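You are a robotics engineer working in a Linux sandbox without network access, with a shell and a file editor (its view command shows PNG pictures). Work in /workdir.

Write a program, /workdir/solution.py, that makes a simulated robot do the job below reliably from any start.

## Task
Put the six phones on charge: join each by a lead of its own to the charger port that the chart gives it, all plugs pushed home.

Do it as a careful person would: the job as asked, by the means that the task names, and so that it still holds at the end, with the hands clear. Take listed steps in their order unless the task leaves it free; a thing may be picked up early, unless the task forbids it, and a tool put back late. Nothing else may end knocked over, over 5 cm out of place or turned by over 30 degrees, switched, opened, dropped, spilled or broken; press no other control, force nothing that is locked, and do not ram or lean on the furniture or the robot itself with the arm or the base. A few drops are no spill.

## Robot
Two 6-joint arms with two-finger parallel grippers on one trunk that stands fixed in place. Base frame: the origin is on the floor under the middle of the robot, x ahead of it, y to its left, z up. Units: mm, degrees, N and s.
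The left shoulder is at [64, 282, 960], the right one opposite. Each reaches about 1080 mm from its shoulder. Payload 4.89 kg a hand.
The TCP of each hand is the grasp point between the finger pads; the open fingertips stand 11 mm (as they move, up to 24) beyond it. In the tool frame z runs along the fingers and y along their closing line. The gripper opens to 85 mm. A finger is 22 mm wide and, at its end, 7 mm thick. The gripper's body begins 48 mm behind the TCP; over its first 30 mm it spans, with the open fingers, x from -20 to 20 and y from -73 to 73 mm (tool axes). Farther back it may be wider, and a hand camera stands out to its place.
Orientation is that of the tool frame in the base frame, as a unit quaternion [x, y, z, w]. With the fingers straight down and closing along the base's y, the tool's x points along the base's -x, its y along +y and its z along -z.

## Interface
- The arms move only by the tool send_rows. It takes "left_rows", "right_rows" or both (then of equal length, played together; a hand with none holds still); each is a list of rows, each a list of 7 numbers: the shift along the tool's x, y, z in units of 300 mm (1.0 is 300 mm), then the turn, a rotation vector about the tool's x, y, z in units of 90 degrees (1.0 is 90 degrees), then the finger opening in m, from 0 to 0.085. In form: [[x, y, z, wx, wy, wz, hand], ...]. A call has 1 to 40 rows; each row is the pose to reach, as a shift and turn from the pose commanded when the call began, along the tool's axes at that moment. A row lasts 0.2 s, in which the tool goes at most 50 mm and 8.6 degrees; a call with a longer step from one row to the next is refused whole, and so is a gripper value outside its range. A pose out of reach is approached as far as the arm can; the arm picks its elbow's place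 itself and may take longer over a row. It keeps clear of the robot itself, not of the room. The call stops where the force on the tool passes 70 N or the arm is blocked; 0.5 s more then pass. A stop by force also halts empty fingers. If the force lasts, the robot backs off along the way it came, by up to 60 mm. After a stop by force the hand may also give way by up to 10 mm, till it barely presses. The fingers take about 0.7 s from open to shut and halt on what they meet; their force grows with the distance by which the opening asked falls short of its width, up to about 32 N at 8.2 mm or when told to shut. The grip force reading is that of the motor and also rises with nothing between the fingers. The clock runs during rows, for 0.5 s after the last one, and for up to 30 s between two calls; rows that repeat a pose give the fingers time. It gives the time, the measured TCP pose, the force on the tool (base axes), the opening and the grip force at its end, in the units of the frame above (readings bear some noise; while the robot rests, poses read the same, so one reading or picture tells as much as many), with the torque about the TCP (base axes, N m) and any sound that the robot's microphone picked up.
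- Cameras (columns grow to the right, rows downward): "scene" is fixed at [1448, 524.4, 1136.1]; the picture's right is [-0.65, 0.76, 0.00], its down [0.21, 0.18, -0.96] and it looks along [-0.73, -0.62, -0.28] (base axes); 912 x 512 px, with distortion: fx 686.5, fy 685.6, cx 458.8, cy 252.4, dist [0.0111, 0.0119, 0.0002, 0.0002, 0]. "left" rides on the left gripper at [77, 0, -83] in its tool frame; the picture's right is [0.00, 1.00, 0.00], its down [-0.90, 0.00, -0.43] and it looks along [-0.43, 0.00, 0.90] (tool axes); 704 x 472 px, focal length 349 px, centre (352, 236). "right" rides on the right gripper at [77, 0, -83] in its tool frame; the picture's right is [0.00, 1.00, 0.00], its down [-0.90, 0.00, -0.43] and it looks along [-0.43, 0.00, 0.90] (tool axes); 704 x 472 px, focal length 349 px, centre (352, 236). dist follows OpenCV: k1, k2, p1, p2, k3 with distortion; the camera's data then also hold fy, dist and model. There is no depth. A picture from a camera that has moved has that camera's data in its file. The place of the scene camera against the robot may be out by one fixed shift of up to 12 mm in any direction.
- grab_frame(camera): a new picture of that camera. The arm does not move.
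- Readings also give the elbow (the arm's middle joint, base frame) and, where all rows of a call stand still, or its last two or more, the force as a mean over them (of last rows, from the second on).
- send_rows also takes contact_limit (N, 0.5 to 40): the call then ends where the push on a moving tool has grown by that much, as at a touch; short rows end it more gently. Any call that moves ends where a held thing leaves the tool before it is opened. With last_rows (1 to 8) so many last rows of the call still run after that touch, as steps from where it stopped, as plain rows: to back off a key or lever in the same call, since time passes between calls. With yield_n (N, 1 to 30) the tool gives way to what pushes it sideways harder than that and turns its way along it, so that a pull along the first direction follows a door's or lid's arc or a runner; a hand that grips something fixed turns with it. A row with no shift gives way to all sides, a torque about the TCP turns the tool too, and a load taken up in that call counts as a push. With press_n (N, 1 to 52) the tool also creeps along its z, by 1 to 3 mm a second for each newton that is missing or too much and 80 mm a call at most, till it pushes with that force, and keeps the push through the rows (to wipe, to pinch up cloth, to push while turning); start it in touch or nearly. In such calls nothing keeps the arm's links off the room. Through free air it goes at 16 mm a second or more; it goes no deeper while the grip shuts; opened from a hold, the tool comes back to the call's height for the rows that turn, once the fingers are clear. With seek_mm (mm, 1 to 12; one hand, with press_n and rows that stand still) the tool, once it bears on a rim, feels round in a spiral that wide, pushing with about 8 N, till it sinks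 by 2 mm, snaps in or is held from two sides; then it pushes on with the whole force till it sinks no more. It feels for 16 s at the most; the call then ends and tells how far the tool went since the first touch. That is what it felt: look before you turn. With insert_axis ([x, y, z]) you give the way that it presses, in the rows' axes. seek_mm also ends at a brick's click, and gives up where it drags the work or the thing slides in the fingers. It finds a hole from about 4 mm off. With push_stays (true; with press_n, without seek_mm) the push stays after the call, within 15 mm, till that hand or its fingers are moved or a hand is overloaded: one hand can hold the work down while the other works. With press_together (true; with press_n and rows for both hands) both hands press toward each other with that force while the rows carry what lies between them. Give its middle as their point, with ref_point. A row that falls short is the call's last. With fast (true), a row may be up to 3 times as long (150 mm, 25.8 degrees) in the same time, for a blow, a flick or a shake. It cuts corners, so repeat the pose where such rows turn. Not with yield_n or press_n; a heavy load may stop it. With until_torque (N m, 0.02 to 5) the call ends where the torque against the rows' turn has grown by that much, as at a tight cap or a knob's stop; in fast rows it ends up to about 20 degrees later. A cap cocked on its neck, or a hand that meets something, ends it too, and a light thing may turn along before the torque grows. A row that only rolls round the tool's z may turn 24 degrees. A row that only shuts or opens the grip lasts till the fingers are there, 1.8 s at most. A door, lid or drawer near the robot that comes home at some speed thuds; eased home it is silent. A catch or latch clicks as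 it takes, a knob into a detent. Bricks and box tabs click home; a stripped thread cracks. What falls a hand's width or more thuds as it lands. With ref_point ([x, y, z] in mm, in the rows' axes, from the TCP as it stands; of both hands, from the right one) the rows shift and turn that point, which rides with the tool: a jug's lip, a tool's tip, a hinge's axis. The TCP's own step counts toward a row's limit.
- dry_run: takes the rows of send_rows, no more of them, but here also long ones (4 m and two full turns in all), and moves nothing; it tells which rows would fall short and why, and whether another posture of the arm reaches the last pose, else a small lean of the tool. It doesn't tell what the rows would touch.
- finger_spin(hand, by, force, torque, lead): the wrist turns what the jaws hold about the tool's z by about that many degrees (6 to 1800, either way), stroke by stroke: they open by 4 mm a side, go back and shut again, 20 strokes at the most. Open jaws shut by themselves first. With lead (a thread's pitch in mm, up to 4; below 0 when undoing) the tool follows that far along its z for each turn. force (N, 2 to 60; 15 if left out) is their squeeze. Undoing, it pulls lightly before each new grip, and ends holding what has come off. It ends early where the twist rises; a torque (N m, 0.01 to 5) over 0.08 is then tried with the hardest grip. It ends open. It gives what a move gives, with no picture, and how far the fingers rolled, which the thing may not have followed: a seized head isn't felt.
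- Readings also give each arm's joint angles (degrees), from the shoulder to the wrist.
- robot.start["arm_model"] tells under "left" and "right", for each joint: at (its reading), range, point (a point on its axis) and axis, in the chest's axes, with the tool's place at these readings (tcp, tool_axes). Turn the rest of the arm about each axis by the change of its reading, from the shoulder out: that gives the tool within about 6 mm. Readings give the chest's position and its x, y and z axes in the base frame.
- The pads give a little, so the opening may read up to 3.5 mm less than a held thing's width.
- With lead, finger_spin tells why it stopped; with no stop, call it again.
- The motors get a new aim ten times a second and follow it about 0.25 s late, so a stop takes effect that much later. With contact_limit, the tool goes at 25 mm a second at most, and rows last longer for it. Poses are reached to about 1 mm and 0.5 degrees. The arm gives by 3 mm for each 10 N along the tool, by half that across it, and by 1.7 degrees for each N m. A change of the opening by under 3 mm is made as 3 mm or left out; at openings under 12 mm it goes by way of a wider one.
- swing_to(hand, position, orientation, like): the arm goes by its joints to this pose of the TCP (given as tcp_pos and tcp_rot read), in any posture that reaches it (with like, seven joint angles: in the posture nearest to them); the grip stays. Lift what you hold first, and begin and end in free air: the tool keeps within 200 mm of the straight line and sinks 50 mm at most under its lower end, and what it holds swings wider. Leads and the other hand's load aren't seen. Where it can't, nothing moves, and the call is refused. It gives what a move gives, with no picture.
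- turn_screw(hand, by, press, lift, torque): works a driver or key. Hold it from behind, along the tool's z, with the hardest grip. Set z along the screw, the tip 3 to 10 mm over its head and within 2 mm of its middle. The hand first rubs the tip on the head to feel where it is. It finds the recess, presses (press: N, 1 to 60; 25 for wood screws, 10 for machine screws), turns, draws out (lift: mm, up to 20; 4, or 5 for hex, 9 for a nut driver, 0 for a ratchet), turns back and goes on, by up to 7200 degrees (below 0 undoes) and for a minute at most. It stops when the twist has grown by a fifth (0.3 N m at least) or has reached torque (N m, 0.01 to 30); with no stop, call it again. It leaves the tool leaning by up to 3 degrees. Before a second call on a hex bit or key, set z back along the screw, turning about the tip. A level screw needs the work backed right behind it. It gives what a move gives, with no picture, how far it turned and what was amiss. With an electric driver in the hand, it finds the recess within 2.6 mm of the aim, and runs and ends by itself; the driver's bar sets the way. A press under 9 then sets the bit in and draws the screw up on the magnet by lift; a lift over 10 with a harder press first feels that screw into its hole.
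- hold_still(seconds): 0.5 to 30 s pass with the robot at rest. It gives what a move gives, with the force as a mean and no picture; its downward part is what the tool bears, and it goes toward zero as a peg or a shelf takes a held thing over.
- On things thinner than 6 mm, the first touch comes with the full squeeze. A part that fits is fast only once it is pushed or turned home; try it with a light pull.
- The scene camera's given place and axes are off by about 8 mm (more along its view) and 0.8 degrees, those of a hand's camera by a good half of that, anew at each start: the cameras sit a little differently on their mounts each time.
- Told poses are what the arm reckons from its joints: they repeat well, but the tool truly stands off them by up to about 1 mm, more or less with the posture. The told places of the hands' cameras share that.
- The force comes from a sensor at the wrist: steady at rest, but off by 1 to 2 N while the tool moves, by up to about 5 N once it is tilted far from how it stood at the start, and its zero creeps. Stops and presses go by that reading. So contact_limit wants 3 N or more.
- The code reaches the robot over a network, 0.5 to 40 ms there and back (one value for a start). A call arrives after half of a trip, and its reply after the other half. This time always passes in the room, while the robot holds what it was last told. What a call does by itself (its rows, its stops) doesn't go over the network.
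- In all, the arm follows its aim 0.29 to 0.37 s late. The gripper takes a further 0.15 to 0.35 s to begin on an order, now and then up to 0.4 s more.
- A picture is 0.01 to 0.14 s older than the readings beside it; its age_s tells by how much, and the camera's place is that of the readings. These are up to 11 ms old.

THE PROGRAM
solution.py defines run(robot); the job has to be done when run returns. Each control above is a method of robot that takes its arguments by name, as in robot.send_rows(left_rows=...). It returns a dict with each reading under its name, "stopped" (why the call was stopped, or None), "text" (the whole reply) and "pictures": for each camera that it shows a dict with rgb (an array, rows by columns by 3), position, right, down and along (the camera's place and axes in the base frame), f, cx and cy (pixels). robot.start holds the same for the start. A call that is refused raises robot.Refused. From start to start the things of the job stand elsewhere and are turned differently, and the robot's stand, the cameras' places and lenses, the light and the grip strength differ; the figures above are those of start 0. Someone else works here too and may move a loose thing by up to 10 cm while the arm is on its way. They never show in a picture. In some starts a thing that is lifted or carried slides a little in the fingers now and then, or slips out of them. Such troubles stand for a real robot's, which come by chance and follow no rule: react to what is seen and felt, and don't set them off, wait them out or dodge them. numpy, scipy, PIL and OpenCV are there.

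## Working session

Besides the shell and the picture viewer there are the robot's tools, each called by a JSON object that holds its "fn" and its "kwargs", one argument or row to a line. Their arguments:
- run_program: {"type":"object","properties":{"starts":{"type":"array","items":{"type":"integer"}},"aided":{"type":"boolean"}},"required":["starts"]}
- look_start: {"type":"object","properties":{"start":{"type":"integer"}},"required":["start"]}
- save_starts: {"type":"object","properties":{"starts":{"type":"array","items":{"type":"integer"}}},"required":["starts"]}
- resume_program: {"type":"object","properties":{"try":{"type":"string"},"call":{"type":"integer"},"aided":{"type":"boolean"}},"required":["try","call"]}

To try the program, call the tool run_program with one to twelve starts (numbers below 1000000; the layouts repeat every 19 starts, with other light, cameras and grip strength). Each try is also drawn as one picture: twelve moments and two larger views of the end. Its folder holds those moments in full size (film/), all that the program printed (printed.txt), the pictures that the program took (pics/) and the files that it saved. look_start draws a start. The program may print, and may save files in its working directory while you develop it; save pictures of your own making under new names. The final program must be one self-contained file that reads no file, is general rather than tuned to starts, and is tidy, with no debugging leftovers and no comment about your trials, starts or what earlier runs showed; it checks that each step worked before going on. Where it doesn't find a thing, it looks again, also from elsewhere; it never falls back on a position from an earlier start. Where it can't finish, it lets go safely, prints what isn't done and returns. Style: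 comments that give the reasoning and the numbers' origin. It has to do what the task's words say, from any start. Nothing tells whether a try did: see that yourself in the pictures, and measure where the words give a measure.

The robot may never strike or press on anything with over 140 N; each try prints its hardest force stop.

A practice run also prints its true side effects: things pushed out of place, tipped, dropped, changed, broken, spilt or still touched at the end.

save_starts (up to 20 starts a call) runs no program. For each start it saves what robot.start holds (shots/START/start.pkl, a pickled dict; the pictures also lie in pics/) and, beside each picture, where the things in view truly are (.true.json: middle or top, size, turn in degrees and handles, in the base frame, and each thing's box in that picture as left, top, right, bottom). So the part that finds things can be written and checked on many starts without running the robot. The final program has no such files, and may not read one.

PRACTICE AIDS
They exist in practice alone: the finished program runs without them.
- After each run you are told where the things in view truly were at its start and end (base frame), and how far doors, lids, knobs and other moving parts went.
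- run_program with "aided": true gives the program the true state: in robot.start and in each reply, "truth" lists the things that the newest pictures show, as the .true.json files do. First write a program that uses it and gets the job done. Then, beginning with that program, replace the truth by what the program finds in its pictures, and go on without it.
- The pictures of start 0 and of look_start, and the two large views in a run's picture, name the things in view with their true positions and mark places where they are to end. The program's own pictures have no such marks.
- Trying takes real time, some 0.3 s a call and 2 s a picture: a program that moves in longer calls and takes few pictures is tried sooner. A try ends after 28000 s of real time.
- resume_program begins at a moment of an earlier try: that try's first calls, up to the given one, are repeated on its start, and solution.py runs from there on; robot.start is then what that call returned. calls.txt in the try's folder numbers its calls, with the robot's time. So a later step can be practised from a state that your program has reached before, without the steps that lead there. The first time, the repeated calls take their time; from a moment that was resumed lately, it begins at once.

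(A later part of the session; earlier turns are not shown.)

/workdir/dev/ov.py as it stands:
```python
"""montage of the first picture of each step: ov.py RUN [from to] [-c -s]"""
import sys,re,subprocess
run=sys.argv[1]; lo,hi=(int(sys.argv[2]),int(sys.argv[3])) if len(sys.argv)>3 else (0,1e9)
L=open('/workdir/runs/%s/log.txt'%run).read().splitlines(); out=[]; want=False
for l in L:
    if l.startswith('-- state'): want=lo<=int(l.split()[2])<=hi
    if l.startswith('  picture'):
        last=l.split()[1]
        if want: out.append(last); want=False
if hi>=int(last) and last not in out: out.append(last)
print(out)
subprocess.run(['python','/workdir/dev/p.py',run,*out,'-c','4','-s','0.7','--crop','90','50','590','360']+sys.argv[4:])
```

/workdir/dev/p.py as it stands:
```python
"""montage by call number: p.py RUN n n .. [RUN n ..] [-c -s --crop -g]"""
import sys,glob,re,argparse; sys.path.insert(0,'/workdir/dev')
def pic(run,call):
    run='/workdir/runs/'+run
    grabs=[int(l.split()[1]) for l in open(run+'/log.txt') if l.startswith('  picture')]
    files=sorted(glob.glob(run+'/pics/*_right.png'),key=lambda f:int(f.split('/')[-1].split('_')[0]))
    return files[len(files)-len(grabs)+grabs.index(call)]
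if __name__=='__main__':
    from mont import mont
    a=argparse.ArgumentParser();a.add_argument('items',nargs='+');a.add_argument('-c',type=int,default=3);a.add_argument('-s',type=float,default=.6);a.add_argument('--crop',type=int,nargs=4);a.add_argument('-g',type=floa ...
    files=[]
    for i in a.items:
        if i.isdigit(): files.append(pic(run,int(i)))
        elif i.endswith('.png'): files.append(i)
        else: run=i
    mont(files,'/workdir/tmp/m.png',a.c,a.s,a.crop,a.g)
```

```bash
cd /workdir; cat src/70_job.py; cat dev/debug.py
```

```text
# ------------------------------------------------------------------------------------ the job

class Job(Handler):
    """Chooses what to do next from fresh pictures, one plug at a time."""

    # Stands for a view of all the leads: from above, and from either side.
    OVERVIEWS = np.array([(-10, 95, 290, 0, 10, 0), (-180, 90, 260, 0, 10, 20), (80, 70, 250, 0, 10, 8)])
    # The order of the leads, counted from the robot.  The two farthest are out of reach and have
    # to be slid nearer, so the one before them goes first and makes room.
    SEQUENCE = (3, 4, 5, 2, 1, 0)

    def __init__(self, robot):
        super().__init__(robot)
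        self.troubles = 0
        self.top = None  # the last overview
        self.subject = None  # the end that is being dealt with
        self.suspects = []  # seated ends of which one has come loose, the likeliest first

    def overview(self):
        """Look at all the leads, and bring what is known of their ends up to date."""
        # After each trouble the stands shift, so that other things are hidden than before.
        stands = self.OVERVIEWS + [(0, -25, 20)[self.troubles % 3], 0, 0, 0, 0, 0]
        top = self.top = Tabletop(self.look_around(stands[:1])[0], self.station)
        # Plugs that are in their holes appear in the picture too, shifted by their height.
        seated = [top.as_seen(end.plug.at(back)) for end in self.seated() for back in (6, 18, 30)]
        sources = {plug: top for plug in top.plugs()
                   if all(np.linalg.norm(plug.middle - place) > 11 for place in seated)}
        if sum(plug.score > 0.62 for plug in sources) < len(self.holes) - len(self.seated()):
            overlay = Overlay([top] + [Tabletop(view, self.station) for view in self.look_around(stands[1:])])
            log('  single', list(sources))  #D
            # What only the first picture shows is in the air, and so more often a cable.
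            for plug in sources:
                plug.score -= 0.08
            sources.update({plug: overlay for plug in overlay.plugs()})
            log('  overlay', [plug for plug in sources if sources[plug] is overlay])  #D
        self.adopt(top, self.follow(distinct(sources), sources))
        log('overview', [end.plug if end.plug in sources else ('?', end.plug, end.hint and end.hint[0]) for end in self.loose()])  #D
        return top

    def follow(self, plugs, sources):
        """Match the known loose ends with the plugs now seen; return the plugs left over.

        Most plugs stay where they were, so the cost soon levels off with distance: one that was
        dragged far cannot take the place of one that lies still.  An end may also be hidden, but
        that grows less likely with each close look that does not find it.
        """
        loose = self.loose()
        costs = np.zeros((len(loose), len(plugs) + len(loose)))
        for row, end in enumerate(loose):
            costs[row] = 1.35 + 0.3 * min(len(end.searched), 2)
            for column, plug in enumerate(plugs):
                distance = np.linalg.norm(plug.middle - sources[plug].as_seen(end.plug.middle))
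                tried = sum(np.linalg.norm(plug.middle - place) < 15 for place in end.searched)
                costs[row, column] = (1 - np.exp(-distance / 25) + distance / 900 + 0.8 * tried
                                      + abs(wrapped(plug.heading - end.plug.heading)) / 900
                                      + 3 * max(0.62 - plug.score, 0) + 0.9 * (plug.white != end.white)
                                      + 0.3 * (plug.kind is not end.kind))
        columns = linear_sum_assignment(costs)[1]
        for end, column in zip(loose, columns):
            end.hint = None
            if column < len(plugs):
                source = sources[plugs[column]]
                plugs[column].white = end.white
                plug = source.plug_near(plugs[column], [end.kind])
                sources[plug] = source  #D
                if min(plug.score, plugs[column].score) > 0.56:
                    end.plug, end.eye = plug, source.eye
                else:
                    end.hint = plug, source.eye
        return [plug for column, plug in enumerate(plugs) if column not in columns]

    def adopt(self, top, plugs):
        """Make leads of those plugs that a cable is seen to join.

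        Where two cables run together, it helps that a lead's ends mostly lie near each other.
        """
        wide, small = ([plug for plug in plugs if plug.kind is kind and plug.score > 0.5]
                       for kind in (WIDE, SMALL))
        if len(self.ends) >= len(self.holes) or not wide or not small:
            return
        likely = np.array([[
            (link + np.exp(-np.linalg.norm(one.middle - other.middle) / 80)
             + 3 * min(one.score, other.score, 0.65)) * (one.white == other.white)
            for link, other in zip(top.links(one.cable_end, one.heading, one.white, small), small)]
            for one in wide])
        log('adopt', wide, small, likely * 10)  #D
        for row, column in sorted(zip(*linear_sum_assignment(likely, maximize=True)),
                                  key=lambda pair: -likely[pair]):
            if likely[row, column] > 2.35 and len(self.ends) < len(self.holes):
                one, other = End(wide[row], top.eye), End(small[column], top.eye)
                one.twin, other.twin = other, one
                self.ends += [one, other]

    def before_port(self, port, places, aside=0.0, ahead=0.0):
        """Which of these places a plug in that port would put out of the fingers' reach, give or
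        take the margins."""
        offsets = places - port.place
        return ((abs(offsets @ self.station.across) < 21 + aside)
                & (offsets @ self.station.ahead < 50 + ahead))

    def overreach(self, plug):
        """How far a plug lies beyond the 927 mm that an upright hand reaches at the table."""
        return np.linalg.norm((plug.middle - self.hand.shoulder)[:2]) - 927

    def in_the_way(self, plug, goals, other):
        """For which goals the plug, or the cable that it trails, would close in on the other."""
        spine = other.spine()[0][::3, :2]
        path = np.array([plug.at(back) + share * (1 - back / 130) * (goals - plug.middle)
                         for back in (5, 20, 45, 70) for share in (0, 0.25, 0.5, 0.75, 1)])[..., :2]
        apart = np.linalg.norm(path[..., None, :] - spine, axis=-1).min(-1).reshape(4, 5, -1)
        room = np.array([25, 25, 12, 12])[:, None]
        return (apart[:, 1:].min(1) < np.minimum(room, apart[:, 0] - 1)).any(0) | (apart[:2, -1].min(0) < 23)

    def better_place(self, end, top, pitches, port=None, claims=(), slack=0.0):
        """The plug as it would lie at the nearest place where it can be taken with ease.

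        It keeps clear of `port`, and of the ways that other plugs claim for themselves.  With
        `slack` it may still lie so far out of reach.
        """
        station, plug = self.station, end.plug
        places = grid(station.at(0, 0, end.kind.height / 2), station.across, station.ahead,
                      np.arange(-215, 230, 5), np.arange(36, 190, 5)).reshape(-1, 3)
        clutter = np.where(top.on_table > 0, top.cover, 1).astype(np.float32)
        cv2.line(clutter, *top.cells(plug.at(np.array([[-8], [55]]))).round().astype(int).tolist(),
                 0, int(22 / top.STEP))
        clutter = cv2.blur(clutter, (int(40 / top.STEP), int(36 / top.STEP)))
        distances = np.linalg.norm((places - plug.middle)[:, :2], axis=1)
        costs = distances + 200 * top.read(clutter, places[None])[0]
        # A plug that keeps springing back is slid farther each time.
        costs += 1000 * (distances < 15 + 10 * np.clip(end.shifts - 2, 0, 4))
        # Close to the charger, the cables from the phones hang in the hand's way.
        costs += np.maximum(55 - station.local(places)[:, 1], 0)
        # Pushed back along its own cable, a plug tends to swing round or to spring back.
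        costs += np.maximum((places - plug.middle) @ direction(plug.heading), 0)
        for hole in self.holes:
            if hole is port or hole.kind is WIDE and hole.end:
                costs += 1000 * self.before_port(hole, places, 9, 9)
            if hole.kind is WIDE and hole.end:
                # The way there must not cross a seated plug, and had better not cross its cable.
                here, there = (station.local(where) - station.local(hole.place) for where in (plug.middle, places))
                crossing = here[1] + (there[:, 1] - here[1]) * abs(here[0]) / (abs(here[0] - there[:, 0]) + 1e-6)
                costs += (here[0] * there[:, 0] < 0) * np.where(crossing < 65, 1000, 40)
        for other in self.loose():
            if other is not end:
                claimed = any(other is claimant for claimant, _ in claims)
                costs += (1000 if claimed else 90) * self.in_the_way(plug, places, other.plug)
        # Some reach is kept in hand, and more for a plug that has sprung back or lagged before.
        outward = (6 + 5 * min(end.shifts, 4) - slack) * station.across
        off_square = wrapped(plug.heading - station.heading)
        turn = np.clip(np.clip(off_square, -30, 15) - off_square, -50, 50)
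        for index in np.argsort(costs):
            laid = plug.moved(places[index] - plug.middle, turn)
            farther = laid.moved(outward)
            if (self.overreach(farther) < 70 and self.plan_grasp(farther, pitches, [], 500)
                    and (slack or self.plan_grasp(laid, pitches, self.seated(), 500))
                    and not any(self.in_the_way(claimant.plug, goal[None], laid)[0]
                                for claimant, goal in claims)):
                return laid
        raise Trouble('there is no room for the %s plug' % end.kind.name)

    def shift(self, end, top, close, pitches, port=None, claims=(), slack=0.0):
        """Slide a plug toward a better place, or else first a plug that lies in its way there."""
        goal = self.better_place(end, top, pitches, port, claims, slack)
        log('shift', end.plug, 'to', goal)  #D
        claims = [*claims, (end, goal.middle)]
        in_the_way = [other for other in self.loose() if all(other is not one for one, _ in claims)
                      and other.shifts < 5 and other.failures < 3
                      and self.in_the_way(end.plug, goal.middle[None], other.plug)[0]]
        if in_the_way and len(claims) < 4:
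            other = min(in_the_way, key=lambda other: np.linalg.norm(other.plug.middle - end.plug.middle))
            return self.shift(other, top, None, [0], port, claims)
        self.subject = end
        end.shifts, end.fumbles = end.shifts + 1, 0
        close = close or self.look_at(end)
        shift, turn = (goal.middle - end.plug.middle) * [1, 1, 0], wrapped(goal.heading - end.plug.heading)
        # Over a longer stroke the fingertip would creep off the plug.
        share = 1 / max(1, np.linalg.norm(shift) / 80, abs(turn) / 50)
        self.slide(end, share * shift, share * turn, close)

    def stand_in(self, end, hole):
        """The hole that an end goes into first, on its way to this one; None if it finds no room.

        An upright hand has to reach it.  And the cable from a port must not come to lie along its
        lead's small plug, so in that case the wide plug waits in the next port.
        """
        spares = [other for other in self.holes
                  if other.kind is hole.kind and not other.end and self.pitches_for(other)]
        if hole not in spares:
            return min(spares, key=lambda other: np.linalg.norm(other.place - hole.partner.place), default=None)
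        if end.kind is SMALL or end.twin.hole:
            return hole
        side = np.sign(self.across(end.plug.middle) - self.across(end.twin.plug.middle))
        spares = [other for other in spares if np.linalg.norm(other.place - hole.place) < 1.5 * PORT_PITCH
                  and side * (self.across(other.place) - self.across(end.twin.plug.middle)) > 30]
        in_line = self.before_port(hole, end.twin.plug.middle, 9, np.inf)
        return spares[0] if in_line and spares else hole

    def choose(self):
        """The end to deal with next and its hole; of a fresh lead, the wide end.

        A lead that is begun is finished at once, before other cables come to lie on its free end.
        The free leads go to the free pairs of holes in the order in which they lie, so that the
        fewest cross.
        """
        ports = sorted((hole for hole in self.holes if hole.kind is WIDE),
                       key=lambda port: self.across(port.place + port.partner.place))

        def turn(hole):
            """A phone beyond easy reach needs another one as its stand-in, so it cannot be late."""
            port = hole if hole.kind is WIDE else hole.partner
            usual = self.SEQUENCE.index(ports.index(port))
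            return usual if self.pitches_for(port.partner) else min(usual, 2.4)

        moves = [(turn(end.twin.goal) / 10 - 1, end, end.twin.goal.partner)
                 for end in self.loose() if end.twin.hole]
        # A plug stays in its stand-in until the far leads are done, as its loop would be in the way.
        moves += [(2.5, end, end.goal) for end in self.seated() if end.hole is not end.goal]
        goals = [end.goal for end in self.seated()]
        free = [port for port in ports if port not in goals and port.partner not in goals]
        leads = [end for end in self.loose() if end.kind is WIDE and not end.twin.hole]
        if free and leads:
            gaps = [[self.across((end.plug.middle + end.twin.plug.middle) / 2)
                     - (ports.index(port) - 2.5) * PHONE_PITCH for port in free] for end in leads]
            moves += [(turn(free[column]), leads[row], free[column])
                      for row, column in zip(*linear_sum_assignment(np.square(gaps)))]
        moves = [move for move in moves if not move[2].end]
        if not moves:
            raise Trouble('no free lead is to be seen')
        return min(moves, key=lambda move: move[0] + 0.4 * max(move[1].failures - 6, 0) ** 2)[1:]

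    def small_goes_first(self, wide, port):
        """Whether a fresh lead is better begun at its small end.

        The end that waits is drawn up to 30 mm toward the charger, and must not get under a plug
        there.  And of a far lead, the nearer end clears the way for the other.
        """
        def cornered(end, ports):
            return any(self.before_port(hole, end.plug.middle, 10, 30) for hole in ports)

        small = wide.twin
        filled = [end.hole for end in self.seated() if end.kind is WIDE]
        if port.partner.end or abs(wide.failures - small.failures) > 2:
            return wide.failures > small.failures and not port.partner.end
        return (self.overreach(wide.plug) > max(self.overreach(small.plug), 0)
                or cornered(small, filled + [self.stand_in(wide, port) or port]) and not cornered(wide, filled))

    def check_seat(self):
        """After a pop, find the plug that has come loose: put in the likeliest afresh."""
        end = self.subject = self.suspects[0]
        hole = end.hole
        if not (hole and self.draw_out(end)):
            self.suspects.clear()
        del self.suspects[:1]
        if hole:
            self.insert(hole)

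    def inspect(self):
        """Look at the seated plugs from close by, and suspect the one that stands most askew.

        A plug that is fast has 2 degrees of play sideways and 4 up and down; one that was levered
        out of its seat, which makes no sound, stands 6 degrees askew or more.
        """
        views = self.look_around([(across, -25, 150, 0, 0, 0) for across in range(-230, 200, 70)])
        worst = 1.0
        for end in self.seated():
            nearest = sorted(views, key=lambda view: abs(self.across(view.pos) - self.across(end.hole.place)))
            plug = as_seated(Plug(end.kind, end.hole.place, self.station.heading, end.white, 1.0), nearest[:3])
            skew = np.hypot(wrapped(plug.heading - self.station.heading) / 3.8, plug.tilt / 9)
            # The flanks of a black plug in deep shade still score 0.3.
            amiss = skew if plug.score > 0.2 else 1.5
            log('inspect', end.hole.name, plug, '%.2f' % amiss, [(t['yaw'], t['tilt']) for t in self.truths(end.hole.place + 7 * self.station.ahead)])  #D
            if amiss > worst and end.doubts < 2:
                worst, self.suspects = amiss, [end]
                end.plug = Plug(end.kind, end.plug.front, plug.heading, end.white, 1.0)
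        for end in self.suspects:
            end.doubts += 1
        return not self.suspects

    def evict(self, end, top):
        """Take a plug out of its hole for the time being, and lay it on the table."""
        hole = end.hole
        log('evict', hole.name)  #D
        self.draw_out(end)
        self.put_down(self.better_place(end, top, [0], hole if end.kind is WIDE else None))

    def set_free(self, end, top):
        """Make a plug that is lost or stuck fit to be taken; return False if there is no need.

        A plug that covers it is taken out for the time being.  Otherwise it is drawn into the
        open by its lead's other end.
        """
        for other in self.seated():
            if end.setbacks >= 2 and other.kind is WIDE and self.before_port(other.hole, end.plug.middle):
                end.setbacks, end.searched = 0, []
                self.evict(other, top)
                return True
        if end.twin.hole and (len(end.searched) >= 3 or end.setbacks >= 5 or end.shifts >= 8):
            end.setbacks, end.shifts, end.searched, hole = 0, 0, [], end.twin.hole
            self.draw_out(end.twin)
            self.tug(end.plug.middle)
            end.plug = end.plug.moved(60 * self.station.ahead)
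            self.insert(hole)
            return True
        return False

    def step(self):
        """Do the next thing toward filling a hole."""
        if self.hand.pops and not self.suspects:
            # Most often it was pulled out by its own cable, or else by one that the hand caught.
            place = self.hand.pops.pop(0)
            self.suspects = sorted(self.seated(), key=lambda end: (
                end.twin is not self.subject, np.linalg.norm(end.plug.middle - place)))
        if self.suspects:
            return self.check_seat()
        self.subject = None
        top = self.overview()
        end, hole = self.choose()
        self.subject = end
        if end.hole:
            self.draw_out(end)
            return self.insert(end.goal)
        if not end.twin.hole:
            # A leaning hand needs room, so a far plug is slid in before its own lead stands there.
            if self.overreach(end.plug) > 65 and end.shifts < 4 and end.failures < 3:
                return self.shift(end, top, None, [0], slack=30)
            if self.small_goes_first(end, hole):
                end, hole = end.twin, hole.partner
        self.subject = end
        log('=====', end.plug, 'for', hole.name)  #D
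        if self.set_free(end, top):
            return
        if hole.misses and hole.kind is SMALL:
            self.measure_again(hole)
            hole.misses = 0
        target = self.stand_in(end, hole)
        if not target:
            return self.evict(min((other for other in self.seated() if other.kind is hole.kind and self.pitches_for(other.hole)),
                                  key=lambda other: np.linalg.norm(other.hole.place - hole.partner.place)), top)
        pitches = self.pitches_for(target)
        # A loose plug right before the port would end up under the one that goes in there.
        for other in self.loose():
            if (hole.kind is WIDE and other is not end and other.shifts < 3 and other.failures < 3
                    and self.before_port(target, other.plug.middle)):
                return self.shift(other, top, None, [0], target)
        close = self.look_at(end)
        plan = functools.partial(self.plan_grasp, end.plug, pitches,
                                 [other for other in self.ends if other is not end])
        grasp = plan(PLAIN) or plan(PLAIN, shove=True) or end.shifts >= 2 and plan(np.inf)
        if end.fumbles >= 2 or not grasp:
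            return self.shift(end, top, close, pitches)
        end.fumbles += 1
        self.take(end, grasp, close)
        end.goal = hole
        self.insert(target)

    def recover(self):
        """After a trouble: lay down a plug that is still held, and lift the hand."""
        end = self.hold and self.hold.end
        if end and not end.hole:
            below = np.append(self.held_front()[:2], self.station.table + end.kind.height / 2)
            if self.hand.gap > 5:
                for place in (lambda: self.better_place(end, self.top, [0]), lambda: end.plug):
                    with contextlib.suppress(Trouble):
                        return self.put_down(place())
            # It has slipped out, and lies somewhere below.
            end.plug = end.plug.moved(below - end.plug.front)
        self.let_go()

    def undone(self):
        """The ports that are not yet joined to their phones."""
        return [hole for hole in self.holes
                if hole.kind is WIDE and not (hole.end and hole.end.twin.hole is hole.partner)]

    def work(self):
        """Go on until all is done and has been checked, or troubles will not cease."""
        self.survey()
        log('pitches', [(hole.name, self.pitches_for(hole)) for hole in self.holes])  #D
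        for _ in range(150):
            try:
                if self.troubles > 40 or not (self.undone() or self.suspects or self.hand.pops) and self.inspect():
                    return
                self.step()
            except Trouble as trouble:
                log('TROUBLE', trouble)  #D
                self.troubles += 1
                if self.subject:
                    self.subject.failures += 1
                    self.subject.setbacks += 1
                self.recover()


def run(robot):
    job = Job(robot)
    try:
        job.work()
        job.look_around(job.OVERVIEWS[:1])
    except Trouble as trouble:
        print('Stopped:', trouble)
    print('Not done:', [hole.name for hole in job.undone()])


class Counting:
    def __init__(self, robot): self.r, self.n, self.start, self.Refused = robot, 0, robot.start, robot.Refused
    def __getattr__(self, name):
        def call(**kw):
            self.n += 1
            return getattr(self.r, name)(**kw)
        return call
def P2(p): return p and (p.kind.name, p.front, p.heading, p.white, p.score, p.tilt)
def P1(t): return t and Plug(WIDE if t[0] == 'wide' else SMALL, *t[1:])
def dump(job):
    st, H, E = job.station, job.holes, job.ends
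    pickle.dump(dict(n=job.robot.n, mount=job.mount, station=(st.origin, st.heading, st.cast), chart=job.chart.__dict__,
        holes=[(h.name, h.kind.name, h.place, H.index(h.partner)) for h in H],
        ends=[(P2(e.plug), e.white, E.index(e.twin), (H.index(e.hole), H.index(e.goal)) if e.hole else None, {k: v for k, v in e.__dict__.items() if k in ('failures', 'shifts', 'fumbles', 'setbacks', 'searched', 'eye')}) for e in E],
        extra={k: v for k, v in job.__dict__.items() if k in ('bias', 'troubles')}), open('state_%03d.pkl' % job.robot.n, 'wb'))
def restore(job, path):
    D = pickle.load(open(path, 'rb')); job.mount[:] = D['mount']; job.station = Station(*D['station'][:2]); job.station.cast = D['station'][2]
    job.chart = Chart.__new__(Chart); job.chart.__dict__ = D['chart']; job.__dict__.update(D['extra'])
    H = job.holes = [Hole(name, WIDE if kind == 'wide' else SMALL, place) for name, kind, place, _ in D['holes']]
    for h, d in zip(H, D['holes']): h.partner = H[d[3]]
    E = job.ends = [End(P1(d[0]), np.array([785, 100, 1110.])) for d in D['ends']]
    for e, d in zip(E, D['ends']):
        e.white, e.twin = d[1], E[d[2]]
        if isinstance(d[4], dict): e.__dict__.update(d[4])
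        if d[3] is not None: e.hole, e.goal = (H[d[3]],) * 2 if isinstance(d[3], int) else (H[d[3][0]], H[d[3][1]]); e.hole.end = e
    job.robot.n = D['n']; job.survey = lambda: None
def peek(job, tag=''):
    job.picture(); hand, hold = job.hand, job.hold
    if hold:
        c = hand.pos + hand.axes @ hold.front + (hold.kind.length - hold.kind.tip_length) / 2 * job.station.ahead
        for t in job.truth:
            if t['name'].startswith(hold.kind.name) and np.linalg.norm(t['centre'] - c) < 14: log('   in hand', tag, t['centre'] - c, (t['yaw'] - 90) % 360, t['tilt'], t['foot_top_z'])
def truths(job, c): return [t for T in job.all_truth for t in T if 'plug' in t['name'] and np.linalg.norm(t['centre'] - c) < 6][-1:]
Job.truths = truths
class Abort(Exception): pass
_step, _picture, _recover = Job.step, Surveyor.picture, Job.recover
def step(self, *a):
    dump(self); log('-- state', self.robot.n); self.n_steps = getattr(self, 'n_steps', 0) + 1
    if self.n_steps > MAX_STEPS: self.picture(); raise Abort
    return _step(self, *a)
def recover(self):
    self.n_troubles = getattr(self, 'n_troubles', 0) + 1
    if self.n_troubles > MAX_TROUBLES: self.picture(); raise Abort
    return _recover(self)
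def picture(self):
    view = _picture(self)
    self.all_truth = getattr(self, 'all_truth', [])[-7:] + [self.truth]
    if self.truth: pickle.dump((self.robot.n, self.truth), open('truth.pkl', 'ab'))
    return view
Job.step, Job.recover, Job.peek, Surveyor.picture = step, recover, peek, picture
MAX_TROUBLES, MAX_STEPS = 8, 36
def begin(robot):
    LOG[0] = open('log.txt', 'w', buffering=1)
    resumed = robot.start['clock'] > 0
    if 'arm_model' not in robot.start: robot.start['arm_model'] = {s: dict(point=[[60, y, 0]]) for s, y in (('left', 420), ('right', -420))}
    job = Job(Counting(robot))
    if resumed: restore(job, '/workdir/' + open('/workdir/dev/resume.txt').read().strip())
    return job
def run(robot):
    job = begin(robot)
    try: job.work(); job.look_around(job.OVERVIEWS[:1])
    except Trouble as trouble: print('Stopped:', trouble)
    except Abort: print('ABORT')
    print('Not done:', [hole.name for hole in job.holes if not hole.end], 'troubles', getattr(job, 'n_troubles', 0), job.hand.pops)
```

```bash
cd /workdir; python dev/s.py 035_start111 | cut -c1-260 | head -190
```

```text
S21[23] ww(868,13,93 q0.81)>port2[25][27] q0.80 take0,0,0 ins[36] [-0.4 -0.3 1.5] 90.0 90 t8.9 OK [ 0.5 -0. -0.3]
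S40[42] sw(830,10,89 q0.82)>phone3[44][46] q0.80 take0,0,0 e6/0 ins[55] [-0.3 0.2 0.8] 90.0 90 t6.3 OK [-0.1 0.2 -0.2]
S59[61] sb(909,-31,86 q0.75)>phone6[63][65] q0.78 take0,5,2 ins[74] [-0.2 0.7 0.8] 90.0 90 t7.2 OK [ 0.1 -0.7 -0.4]
S78[80] wb(946,-40,135 q0.75)>port3[82][84] q0.78 shift wb(947,-41,134>(929,-37,105 sl0,-15,12
S89[91] wb(933,-41,131 q0.75)>port3[93][95] q0.75 shift wb(933,-41,131>(919,-32,105 sl0,0,9
S100[102][104][106] wb(923,-36,133 q0.74)>port3[108][110] q0.75 take0,0,6[118] before level [ 0.3 -1.7 0.8] 90.0 89 level 10 0 0 1.8 ins side-13[123] [-0.2 -1.7 -0.1] 90.0 87 t7.4 OK [0.4 1.7 0.9]
S127[129] shift ww(1019,-18,95>(954,-22,95 shift sw(980,-20,95>(924,-22,95[131][133] q0.78 sl0,0,24
S138[140] shift ww(1018,-17,95>(959,-27,95[142][144] q0.77 sl0,0,36
S149[151] sw(924,-23,83 q0.78)>phone5[153][155] q0.80 take0,15,2[163] before level [-0.4 1.1 -0.9] 90.0 99 level 115 15 5 1.6 ins[168] [-0.5 0.9 0.2] 90.0 90 t7.0 OK [ 0.1 -0.6 -0.2]
S172[174] ww(972,-45,126 q0.79)>port1[176][178] q0.80 shift ww(972,-45,125>(924,-37,105 sl0,-15,18
S183[185] ww(948,-54,121 q0.68)>port1[187][189] q0.72 shift ww(948,-55,119>(919,-37,105 sl0,-15,12
S194[196] ww(945,-55,118 q0.69)>port1[198][200] q0.72 take20,-25,0 STOP:and): the held thing left the tool; the comma TROUBLE the wide plug is caught under something, or has slipped
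S208[210] ww(945,-60,132 q0.63)>port1[212][214] q0.73 shift ww(944,-60,130>(914,-37,105 sl0,-45,12 e6/0
S219[221][223][225] ww(922,-42,115 q0.75)>port1[227][229] q0.79 take-5,10,4 e-30/0 TROUBLE the fingers closed to 0.0 mm on the wide plug
S236[238][240][242] ww(971,-80,117 q0.67)>port1[244][246] q0.68 shift ww(971,-81,116>(909,-37,105 sl0,-60,27
S252[254][256][258] ww(948,-64,117 q0.72)>port1[260][262] q0.69 shift ww(948,-64,116>(909,-37,105 sl0,-30,15 e6/0
S267[269][271][273] ww(947,-62,118 q0.72)>port1[275][277] q0.68 shift ww(947,-62,117>(899,-32,105 sl0,-30,12
S283[285][287][289] ww(947,-60,117 q0.73)>port1[291][293] q0.70 shift ww(947,-60,117>(899,-32,105 sl0,-30,12
S298[300] ww(938,-56,109 q0.69)>port1 TROUBLE the right hand was held up at [ 906. -107. 929.]
S302[304] ww(938,-56,109 q0.67)>port1[306][308] q0.70 take-10,5,6 STOP:and): the held thing left the tool; the comma TROUBLE the wide plug is caught under something, or has slipped
S315[317] ww(973,-62,127 q0.78)>port1[319][321] q0.76 shift ww(972,-61,126>(929,-42,105 sl0,-45,21
S326[328] ww(950,-54,119 q0.69)>port1[330][332] q0.73 shift ww(949,-54,117>(924,-42,105 sl0,-30,21 e24/0
S337[339] ww(946,-56,115 q0.67)>port1[341][343] q0.72 shift ww(945,-56,114>(919,-37,105 sl0,-15,12 e6/0
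S348[350] ww(947,-56,116 q0.68)>port1[352][354] q0.72 shift ww(946,-56,115>(914,-37,105 sl0,-15,12 e6/0
S359[361] ww(941,-56,112 q0.65)>port1[363][365] q0.69 shift ww(941,-56,110>(909,-37,105 sl0,-15,12
S370[372] ww(938,-56,109 q0.64)>port1[374][376] q0.69 take-10,10,6 e0/8 ins[387] [ 0.2 -0.5 0.9] 91.0 89 t2.4 t0.5 t2.9 r3.1 r9.8 OK(-3, 0) [ 0.4 1. -0.6]
S399[401] HEARD: pop'] ins[409] [0.6 1.1 0.5] 90.0 91 t7.5 OK [-0.2 -1. 0.2]
S413[415] wb(792,26,89 q0.71)>port4[417][419] q0.69 take0,0,0 e-6/-24 ins side-43[429] [0.1 6.7 0.9] 90.0 90 t11.3 t6.7 t10.3 r11.4 r11.6 r11.7 r11.5 r11.3 r10.6 r8.4 r11.3[445] failed [0.2 6.8 0.4] 90.0 89 TROUBLE the wide plug has slid back between the finge
S452[454] wb(787,-0,101 q0.76)>port4[456][458] q0.72 z745.5 t11.6 take0,0,0 e0/-16[467] before level [ 0.6 -0.6 1.1] 90.0 89 level -10 0 0 0.8 ins side-43[472] [-0.3 -0.5 0.5] 90.0 90 t8.8 OK [ 0.1 0.2 -0.1]
S476[478] sb(696,-62,51 q0.68)>phone4[480][482] q0.68 shift sb(696,-62,52>(679,-42,60 shift ww(714,-5,77>(709,13,77[484][486] q0.79 sl0,0,0 e-24/0
S491[493] sb(696,-62,51 q0.68)>phone4[495][497] q0.68 shift sb(696,-62,52>(679,-42,60 sl0,0,0
S502[504] sb(679,-44,48 q0.76)>phone4[506][508] q0.77 take0,0,2 ins[517] [-0.2 0.8 0.6] 90.0 90 t7.0 OK [-0.2 -0.1 -0.2]
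S521[523] ww(707,13,74 q0.81)>port6[525][527] q0.81 take0,0,0 ins[536] [ 0.4 -0.6 0.2] 90.0 90 t8.6 OK [0.5 0.4 0. ]
S540[542] sw(676,1,77 q0.80)>phone2[544][546] q0.80 take0,0,0 e0/-24 ins[556] [-0.3 0.1 0.9] 90.0 91 t6.9 OK [-0.3 0.2 -0.6]
S560[562] HEARD: pop'] ins side31[572] [ 0.1 -0.4 1.2] 90.0 90 t8.9 OK [0.2 0.2 0. ]
S576[578] wb(621,-2,121 q0.69)>port5[580][582] q0.71 take0,0,0 e0/-8 HEARD: thud'] STOP:hing left the tool; the comma ['heard: thud'] TROUBLE the wide plug is caught under something, or has slipped
S590[591]
```

```bash
cd /workdir; python dev/ov.py 035_start111 100 380; echo
```

```text
['102', '129', '140', '151', '174', '185', '196', '210', '221', '238', '254', '269', '285', '300', '304', '317', '328', '339', '350', '361', '372']
```

View /workdir/tmp/m.png

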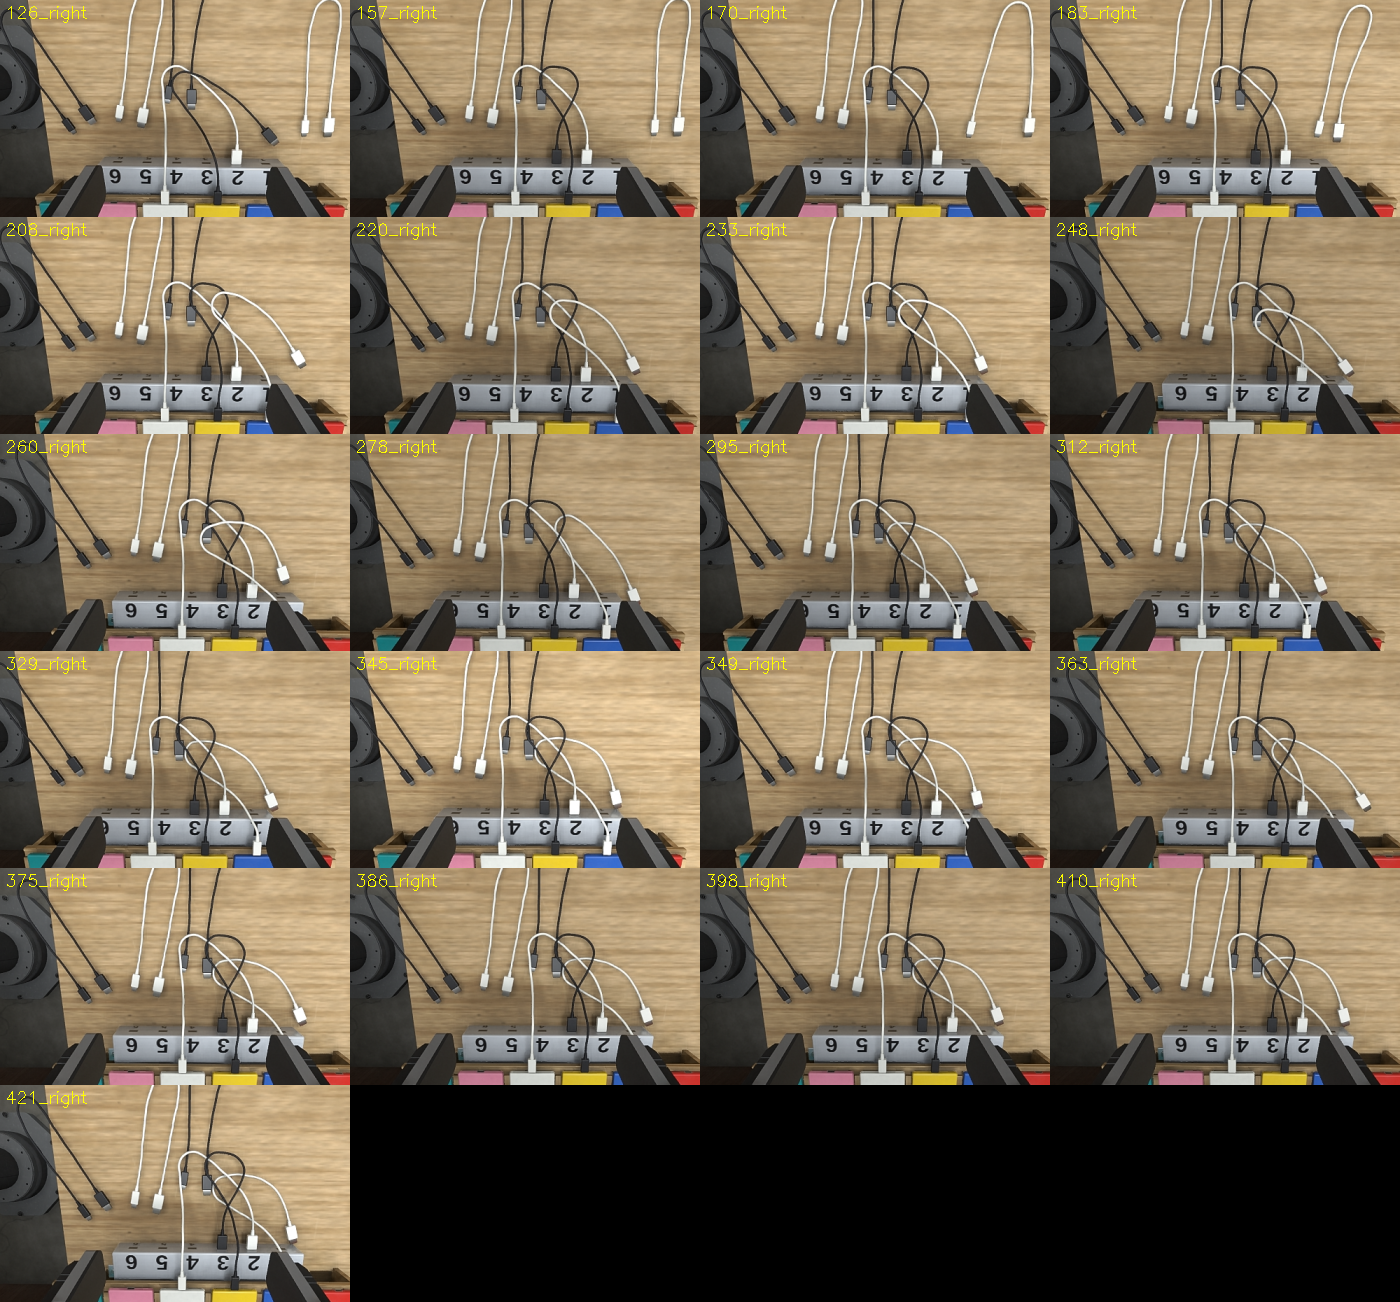

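```bash
cd /workdir; python dev/s.py 035_start46 | cut -c1-260 | head -60; for s in 51 71 151; do echo == $s; grep -h "^inspect\|TROUBLE" runs/035_start$s/log.txt | cut -c1-150; done
```

```text
S21[23] ww(838,9,64 q0.79)>port2[25][27] q0.80 take0,0,0 ins[36] [ 0. -1.1 0.6] 90.0 90 t9.1 OK [-0.1 -0.2 -0.2]
S40[42] sw(790,19,89 q0.71)>phone3[44][46] q0.73 other 0.71 take0,0,0 e6/-12 TROUBLE the small plug is caught under something, or has slipped put down sw(804,13,89 q0.73) STOP:and): the held thing left the tool; the comma
S59[61] sw(807,12,90 q0.76)>phone3[63][65] q0.73 other 0.67 take0,0,0 e6/0 ins[74] [ 0.3 -0. 1.1] 90.0 89 t6.5 OK [ 0.4 0.2 -0.5]
S78[80] sb(901,19,143 q0.63)>phone6[82][84] q0.65 take10,-5,4 e-30/32 TROUBLE the fingers closed to 2.5 mm on the small plug
S92[94] sb(918,9,154 q0.73)>phone6[96][98] q0.76 shift sb(917,10,154>(910,-6,105 sl0,-15,15 e-18/0
S103[105] sb(912,-8,128 q0.73)>phone6[107][109] q0.76 take15,-5,4 e-12/0[118] before level [ 0.1 -2.1 1.6] 90.0 84 level 40 -5 0 2.0 ins[123] [ 0.8 -2.6 0.6] 90.0 91 t4.7 OK [-0.7 1.8 0.2]
S127[129] wb(926,26,174 q0.77)>port3[131][133] q0.78 shift wb(925,27,175>(910,-6,125 sl0,-45,15
S138[140] wb(915,-9,143 q0.75)>port3[142][144] q0.77 take10,-5,4 e-6/0[152] before level [ 0.3 -2.1 1.5] 90.0 84 level 10 -5 0 1.9 ins side-13[157] [ 0.3 -1.8 1. ] 90.0 90 t7.7 OK [-0.3 1.1 0.2]
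S161[163] shift ww(1016,-46,84>(950,-36,84 shift sw(978,-41,84>(925,-31,84[165][167] q0.76 sl0,0,24
S172[174] shift ww(1017,-46,84>(975,-31,84[176][178] q0.76 sl0,15,30
S183[185] shift ww(976,-34,82>(960,-31,82[187][189] q0.73 sl0,0,24
S194[196] sw(923,-32,73 q0.76)>phone5[198][200] q0.79 take0,10,2 e6/0 ins[209] [-0.1 -0.1 0.9] 90.0 90 t6.6 OK [-0.5 -0.2 -0.3]
S213[215] ww(969,-51,115 q0.73)>port1[217][219] q0.75 shift ww(969,-50,114>(925,-31,105 sl0,-15,18
S224[226][228][230] ww(936,-40,101 q0.71)>port1[232][234] q0.72 take-5,10,6 e0/-4[243] before level [ 0.1 -3.2 1.6] 91.0 92 level 90 10 10 2.4 ins[248] [-0. -3.1 0.1] 90.0 90 t6.6 OK [-0.2 2.4 0.3]
S252[254] HEARD: pop'] ins[262] [ 0. -1.9 -0.1] 90.0 91 t6.9 OK [-0.5 -0.7 0.2]
S266[268] sb(758,-33,98 q0.62)>phone4[270][272] q0.73 take0,0,0 e24/0 ins[281] [-0.3 -0.4 0.8] 270.0 90 t6.5 OK [-1. 0. -0.1]
S285[287][289][291] ?wb(830,11,166 q0.76)>port4[293][295] q0.60 z749.0 t29.7 lying wb(862,-8,223 q0.47) shift wb(860,0,203>(845,8,153 sl0,0,0 e12/0
S300[302][304][306] ?wb(845,8,153 q0.60)>port4[308][310] q0.42 lying wb(857,9,169 q0.30) other 0.42 TROUBLE the wide plug is not where it was seen
S311[313][315][317] ?wb(845,8,153 q0.60)>port4[319][321] q0.43 lying wb(857,9,169 q0.31) other 0.43 TROUBLE the wide plug is not where it was seen
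S322[324][326][328] ?wb(845,8,153 q0.60)>port4[330][332] q0.42 lying wb(859,10,169 q0.33) other 0.46 TROUBLE the wide plug is not where it was seen
S333[335][337][339] ?wb(845,8,153 q0.60)>port4 HEARD: pop'] tug [ 754.3 182.4 1004.7] [ 753.8 182.3 1003.5] ins[351] [-0.3 -0.6 0.8] 270.0 90 t6.5 OK [-1. -0. -0.2]
S355[357][359][361] ?wb(844,68,153 q0.60)>port4[363][365] q0.00 lying wb(842,75,153 q0.00) other 0.00 TROUBLE the wide plug is not where it was seen
S365[367][369][371] ?wb(844,68,153 q0.60)>port4[373][375] q0.44 z745.9 t-13.4 lying wb(860,24,153 q0.39) other 0.53 TROUBLE the wide plug is not where it was seen
S375[377][379][381] ?wb(844,68,153 q0.60)>port4[383][385] q0.04 z744.6 t7.0 lying wb(840,76,153 q0.00) TROUBLE the wide plug is not where it was seen
S385[387][389][391] ?wb(844,68,153 q0.60)>port4 HEARD: pop'] tug [ 754.3 182.4 1035.4] [ 754.2 182.3 1035.1] ins[403] [ 0. -0.4 0.2] 270.0 89 t6.6 OK [-0.9 -0. -0.1]
S407[409][411][413] ?wb(844,128,153 q0.60)>port4[415][417] q0.00 lying wb(850,110,153 q0.00) other 0.00 TROUBLE the wide plug is not where it was seen[418]
== 51
inspect port 1 ww(914,-67,90 q0.97 z765.3 t0.0) 0.00 [(180.0, 90)]
inspect phone 5 in the rack sw(911,-116,90 q1.13 z808.9 t3.0) 0.33 [(-180.0, 89)]
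inspect port 6 ww(674,-66,90 q0.97 z765.3 t0.0) 0.00 [(180.0, 90)]
inspect phone 2 in the rack sw(677,-115,89 q1.03 z808.3 t0.0) 0.26 [(180.0, 89)]
inspect port 2 ww(866,-67,90 q1.10 z765.3 t0.0) 0.00 [(-180.0, 90)]
inspect phone 3 in the rack sw(755,-116,90 q1.04 z808.9 t3.0) 0.33 [(179.0, 88)]
inspect port 4 wb(771,-67,89 q0.71 z766.6 t6.0) 0.72 [(-180.0, 90)]
inspect phone 4 in the rack sb(833,-116,91 q0.81 z808.9 t3.0) 0.42 [(-180.0, 89)]
inspect port 3 wb(818,-67,90 q0.77 z765.3 t0.0) 0.00 [(180.0, 90)]
inspect phone 6 in the rack sb(990,-117,90 q0.75 z808.3 t0.0) 0.00 [(-180.0, 89)]
inspect port 5 wb(722,-66,91 q0.86 z765.3 t0.0) 0.26 []
inspect phone 1 in the rack sb(598,-116,91 q0.80 z807.7 t-3.0) 0.42 []
== 71
TROUBLE the right hand was held up at [884. -98. 834.]
inspect port 6 ww(675,-66,90 q0.63 z765.5 t0.0) 0.00 [(180.0, 90)]
inspect phone 2 in the rack sw(678,-115,89 q0.73 z808.5 t0.0) 0.26 [(180.0, 89)]
inspect port 1 ww(915,-67,89 q0.61 z765.5 t0.0) 0.26 [(180.0, 91)]
inspect phone 5 in the rack sw(912,-116,91 q0.84 z809.1 t3.0) 0.42 [(-180.0, 86)]
inspect port 2 ww(867,-66,90 q0.70 z765.5 t0.0) 0.00 [(180.0, 90)]
inspect phone 3 in the rack sw(756,-115,89 q0.73 z809.1 t3.0) 0.42 [(179.0, 88)]
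inspect port 3 wb(819,-66,89 q0.45 z765.5 t0.0) 0.26 [(180.0, 90)]
inspect phone 6 in the rack sb(990,-116,92 q0.45 z809.6 t6.0) 0.85 [(-180.0, 89)]
inspect port 4 wb(771,-66,89 q0.44 z766.1 t3.0) 0.42 [(-180.0, 90)]
inspect phone 4 in the rack sb(834,-115,91 q0.49 z808.5 t0.0) 0.26 [(-180.0, 90)]
inspect port 5 wb(723,-66,90 q0.40 z766.8 t6.0) 0.67 []
inspect phone 1 in the rack sb(599,-115,92 q0.40 z808.5 t0.0) 0.53 []
== 151
TROUBLE something lies beside the small plug
inspect port 1 ww(915,-66,90 q0.57 z765.1 t0.0) 0.00 [(180.0, 90)]
inspect phone 5 in the rack sw(912,-115,90 q0.68 z809.8 t9.0) 1.00 [(-180.0, 86)]
inspect port 6 ww(675,-65,90 q0.50 z765.1 t0.0) 0.00 [(180.0, 90)]
inspect phone 2 in the rack sw(678,-114,90 q0.58 z808.7 t3.0) 0.33 [(180.0, 89)]
inspect port 5 wb(723,-65,90 q0.30 z765.1 t0.0) 0.00 []
inspect phone 1 in the rack sb(600,-115,90 q0.41 z808.7 t3.0) 0.33 []
inspect port 3 wb(820,-66,89 q0.29 z765.7 t3.0) 0.42 [(180.0, 90)]
inspect phone 6 in the rack sb(990,-115,94 q0.33 z809.2 t6.0) 1.25 [(-180.0, 89)]
inspect port 4 wb(771,-66,90 q0.27 z765.1 t0.0) 0.00 [(180.0, 90)]
inspect phone 4 in the rack sb(834,-115,90 q0.40 z808.7 t3.0) 0.33 [(-180.0, 89)]
inspect port 2 ww(867,-66,90 q0.67 z765.1 t0.0) 0.00 [(-180.0, 90)]
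inspect phone 3 in the rack sw(756,-115,90 q0.59 z808.1 t0.0) 0.00 [(179.0, 90)]
inspect port 1 ww(915,-66,90 q0.57 z765.1 t0.0) 0.00 [(180.0, 90)]
inspect phone 5 in the rack sw(912,-115,91 q0.68 z809.2 t6.0) 0.72 [(-180.0, 86)]
inspect port 6 ww(675,-65,90 q0.50 z765.1 t0.0) 0.00 [(180.0, 90)]
inspect phone 2 in the rack sw(678,-114,90 q0.58 z808.1 t0.0) 0.00 [(180.0, 89)]
inspect port 5 wb(723,-65,90 q0.31 z765.1 t0.0) 0.00 []
inspect phone 1 in the rack sb(600,-115,89 q0.40 z808.7 t3.0) 0.42 []
inspect port 3 wb(819,-66,94 q0.27 z767.0 t9.0) 1.45 [(180.0, 90)]
inspect phone 6 in the rack sb(989,-115,96 q0.33 z809.8 t9.0) 1.87 [(-180.0, 89)]
inspect port 4 wb(771,-66,90 q0.28 z765.7 t3.0) 0.33 [(180.0, 90)]
inspect phone 4 in the rack sb(834,-115,91 q0.37 z808.7 t3.0) 0.42 [(-180.0, 89)]
inspect port 2 ww(867,-66,90 q0.66 z765.1 t0.0) 0.00 [(-180.0, 90)]
inspect phone 3 in the rack sw(756,-115,90 q0.59 z808.1 t0.0) 0.00 [(180.0, 90)]
inspect port 1 ww(915,-66,90 q0.56 z765.1 t0.0) 0.00 [(180.0, 90)]
inspect phone 5 in the rack sw(912,-115,90 q0.68 z809.2 t6.0) 0.67 [(-180.0, 86)]
inspect port 6 ww(675,-65,90 q0.50 z765.1 t0.0) 0.00 [(180.0, 90)]
inspect phone 2 in the rack sw(678,-114,90 q0.60 z808.7 t3.0) 0.33 [(180.0, 89)]
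inspect port 5 wb(723,-65,90 q0.30 z765.1 t0.0) 0.00 []
inspect phone 1 in the rack sb(600,-115,90 q0.39 z808.1 t0.0) 0.00 []
inspect port 3 wb(819,-66,90 q0.30 z767.6 t12.0) 1.33 [(180.0, 90)]
inspect phone 6 in the rack sb(990,-115,91 q0.32 z808.7 t3.0) 0.42 [(-180.0, 89)]
inspect port 4 wb(771,-66,90 q0.27 z765.1 t0.0) 0.00 [(180.0, 90)]
inspect phone 4 in the rack sb(834,-115,91 q0.37 z808.1 t0.0) 0.26 [(-180.0, 89)]
inspect port 2 ww(867,-66,90 q0.67 z765.1 t0.0) 0.00 [(-180.0, 90)]
inspect phone 3 in the rack sw(757,-115,89 q0.59 z808.7 t3.0) 0.42 [(179.0, 90)]
inspect port 1 ww(915,-66,90 q0.58 z765.1 t0.0) 0.00 [(180.0, 90)]
inspect phone 5 in the rack sw(912,-115,90 q0.68 z809.2 t6.0) 0.67 [(-180.0, 86)]
inspect port 6 ww(675,-65,90 q0.50 z765.1 t0.0) 0.00 [(180.0, 90)]
inspect phone 2 in the rack sw(678,-114,90 q0.59 z808.7 t3.0) 0.33 [(180.0, 89)]
inspect port 5 wb(723,-65,90 q0.30 z765.1 t0.0) 0.00 []
inspect phone 1 in the rack sb(600,-115,90 q0.38 z808.7 t3.0) 0.33 []
inspect port 3 wb(820,-66,89 q0.32 z765.7 t3.0) 0.42 [(180.0, 90)]
inspect phone 6 in the rack sb(991,-115,88 q0.32 z808.1 t0.0) 0.53 [(-180.0, 89)]
inspect port 4 wb(771,-66,90 q0.22 z765.1 t0.0) 0.00 [(180.0, 90)]
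inspect phone 4 in the rack sb(834,-115,91 q0.40 z808.7 t3.0) 0.42 [(-179.0, 91)]
inspect port 2 ww(867,-66,90 q0.68 z765.1 t0.0) 0.00 [(-180.0, 90)]
inspect phone 3 in the rack sw(757,-115,85 q0.57 z808.1 t0.0) 1.32 [(175.0, 96)]
inspect port 1 ww(915,-66,90 q0.58 z765.1 t0.0) 0.00 [(180.0, 90)]
inspect phone 5 in the rack sw(912,-115,90 q0.69 z809.2 t6.0) 0.67 [(-180.0, 86)]
inspect port 6 ww(675,-65,90 q0.50 z765.1 t0.0) 0.00 [(180.0, 90)]
inspect phone 2 in the rack sw(678,-114,90 q0.57 z808.1 t0.0) 0.00 [(180.0, 89)]
inspect port 5 wb(723,-65,90 q0.30 z765.1 t0.0) 0.00 []
inspect phone 1 in the rack sb(600,-115,90 q0.37 z808.7 t3.0) 0.33 []
inspect port 3 wb(820,-66,89 q0.31 z765.1 t0.0) 0.26 [(-180.0, 90)]
inspect phone 6 in the rack sb(990,-115,90 q0.31 z808.1 t0.0) 0.00 [(-180.0, 89)]
inspect port 4 wb(771,-66,91 q0.23 z765.1 t0.0) 0.26 [(180.0, 90)]
inspect phone 4 in the rack sb(834,-115,91 q0.38 z808.1 t0.0) 0.26 [(-179.0, 90)]
inspect port 2 ww(867,-66,90 q0.68 z765.1 t0.0) 0.00 [(-180.0, 90)]
inspect phone 3 in the rack sw(756,-115,90 q0.58 z808.1 t0.0) 0.00 [(180.0, 94)]
```

```bash
cd /workdir; python dev/ov.py 035_start46 0 420; echo
```

```text
['23', '42', '61', '80', '94', '105', '129', '140', '163', '174', '185', '196', '215', '226', '254', '268', '287', '302', '313', '324', '335', '357', '367', '377', '387', '409', '418']
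```

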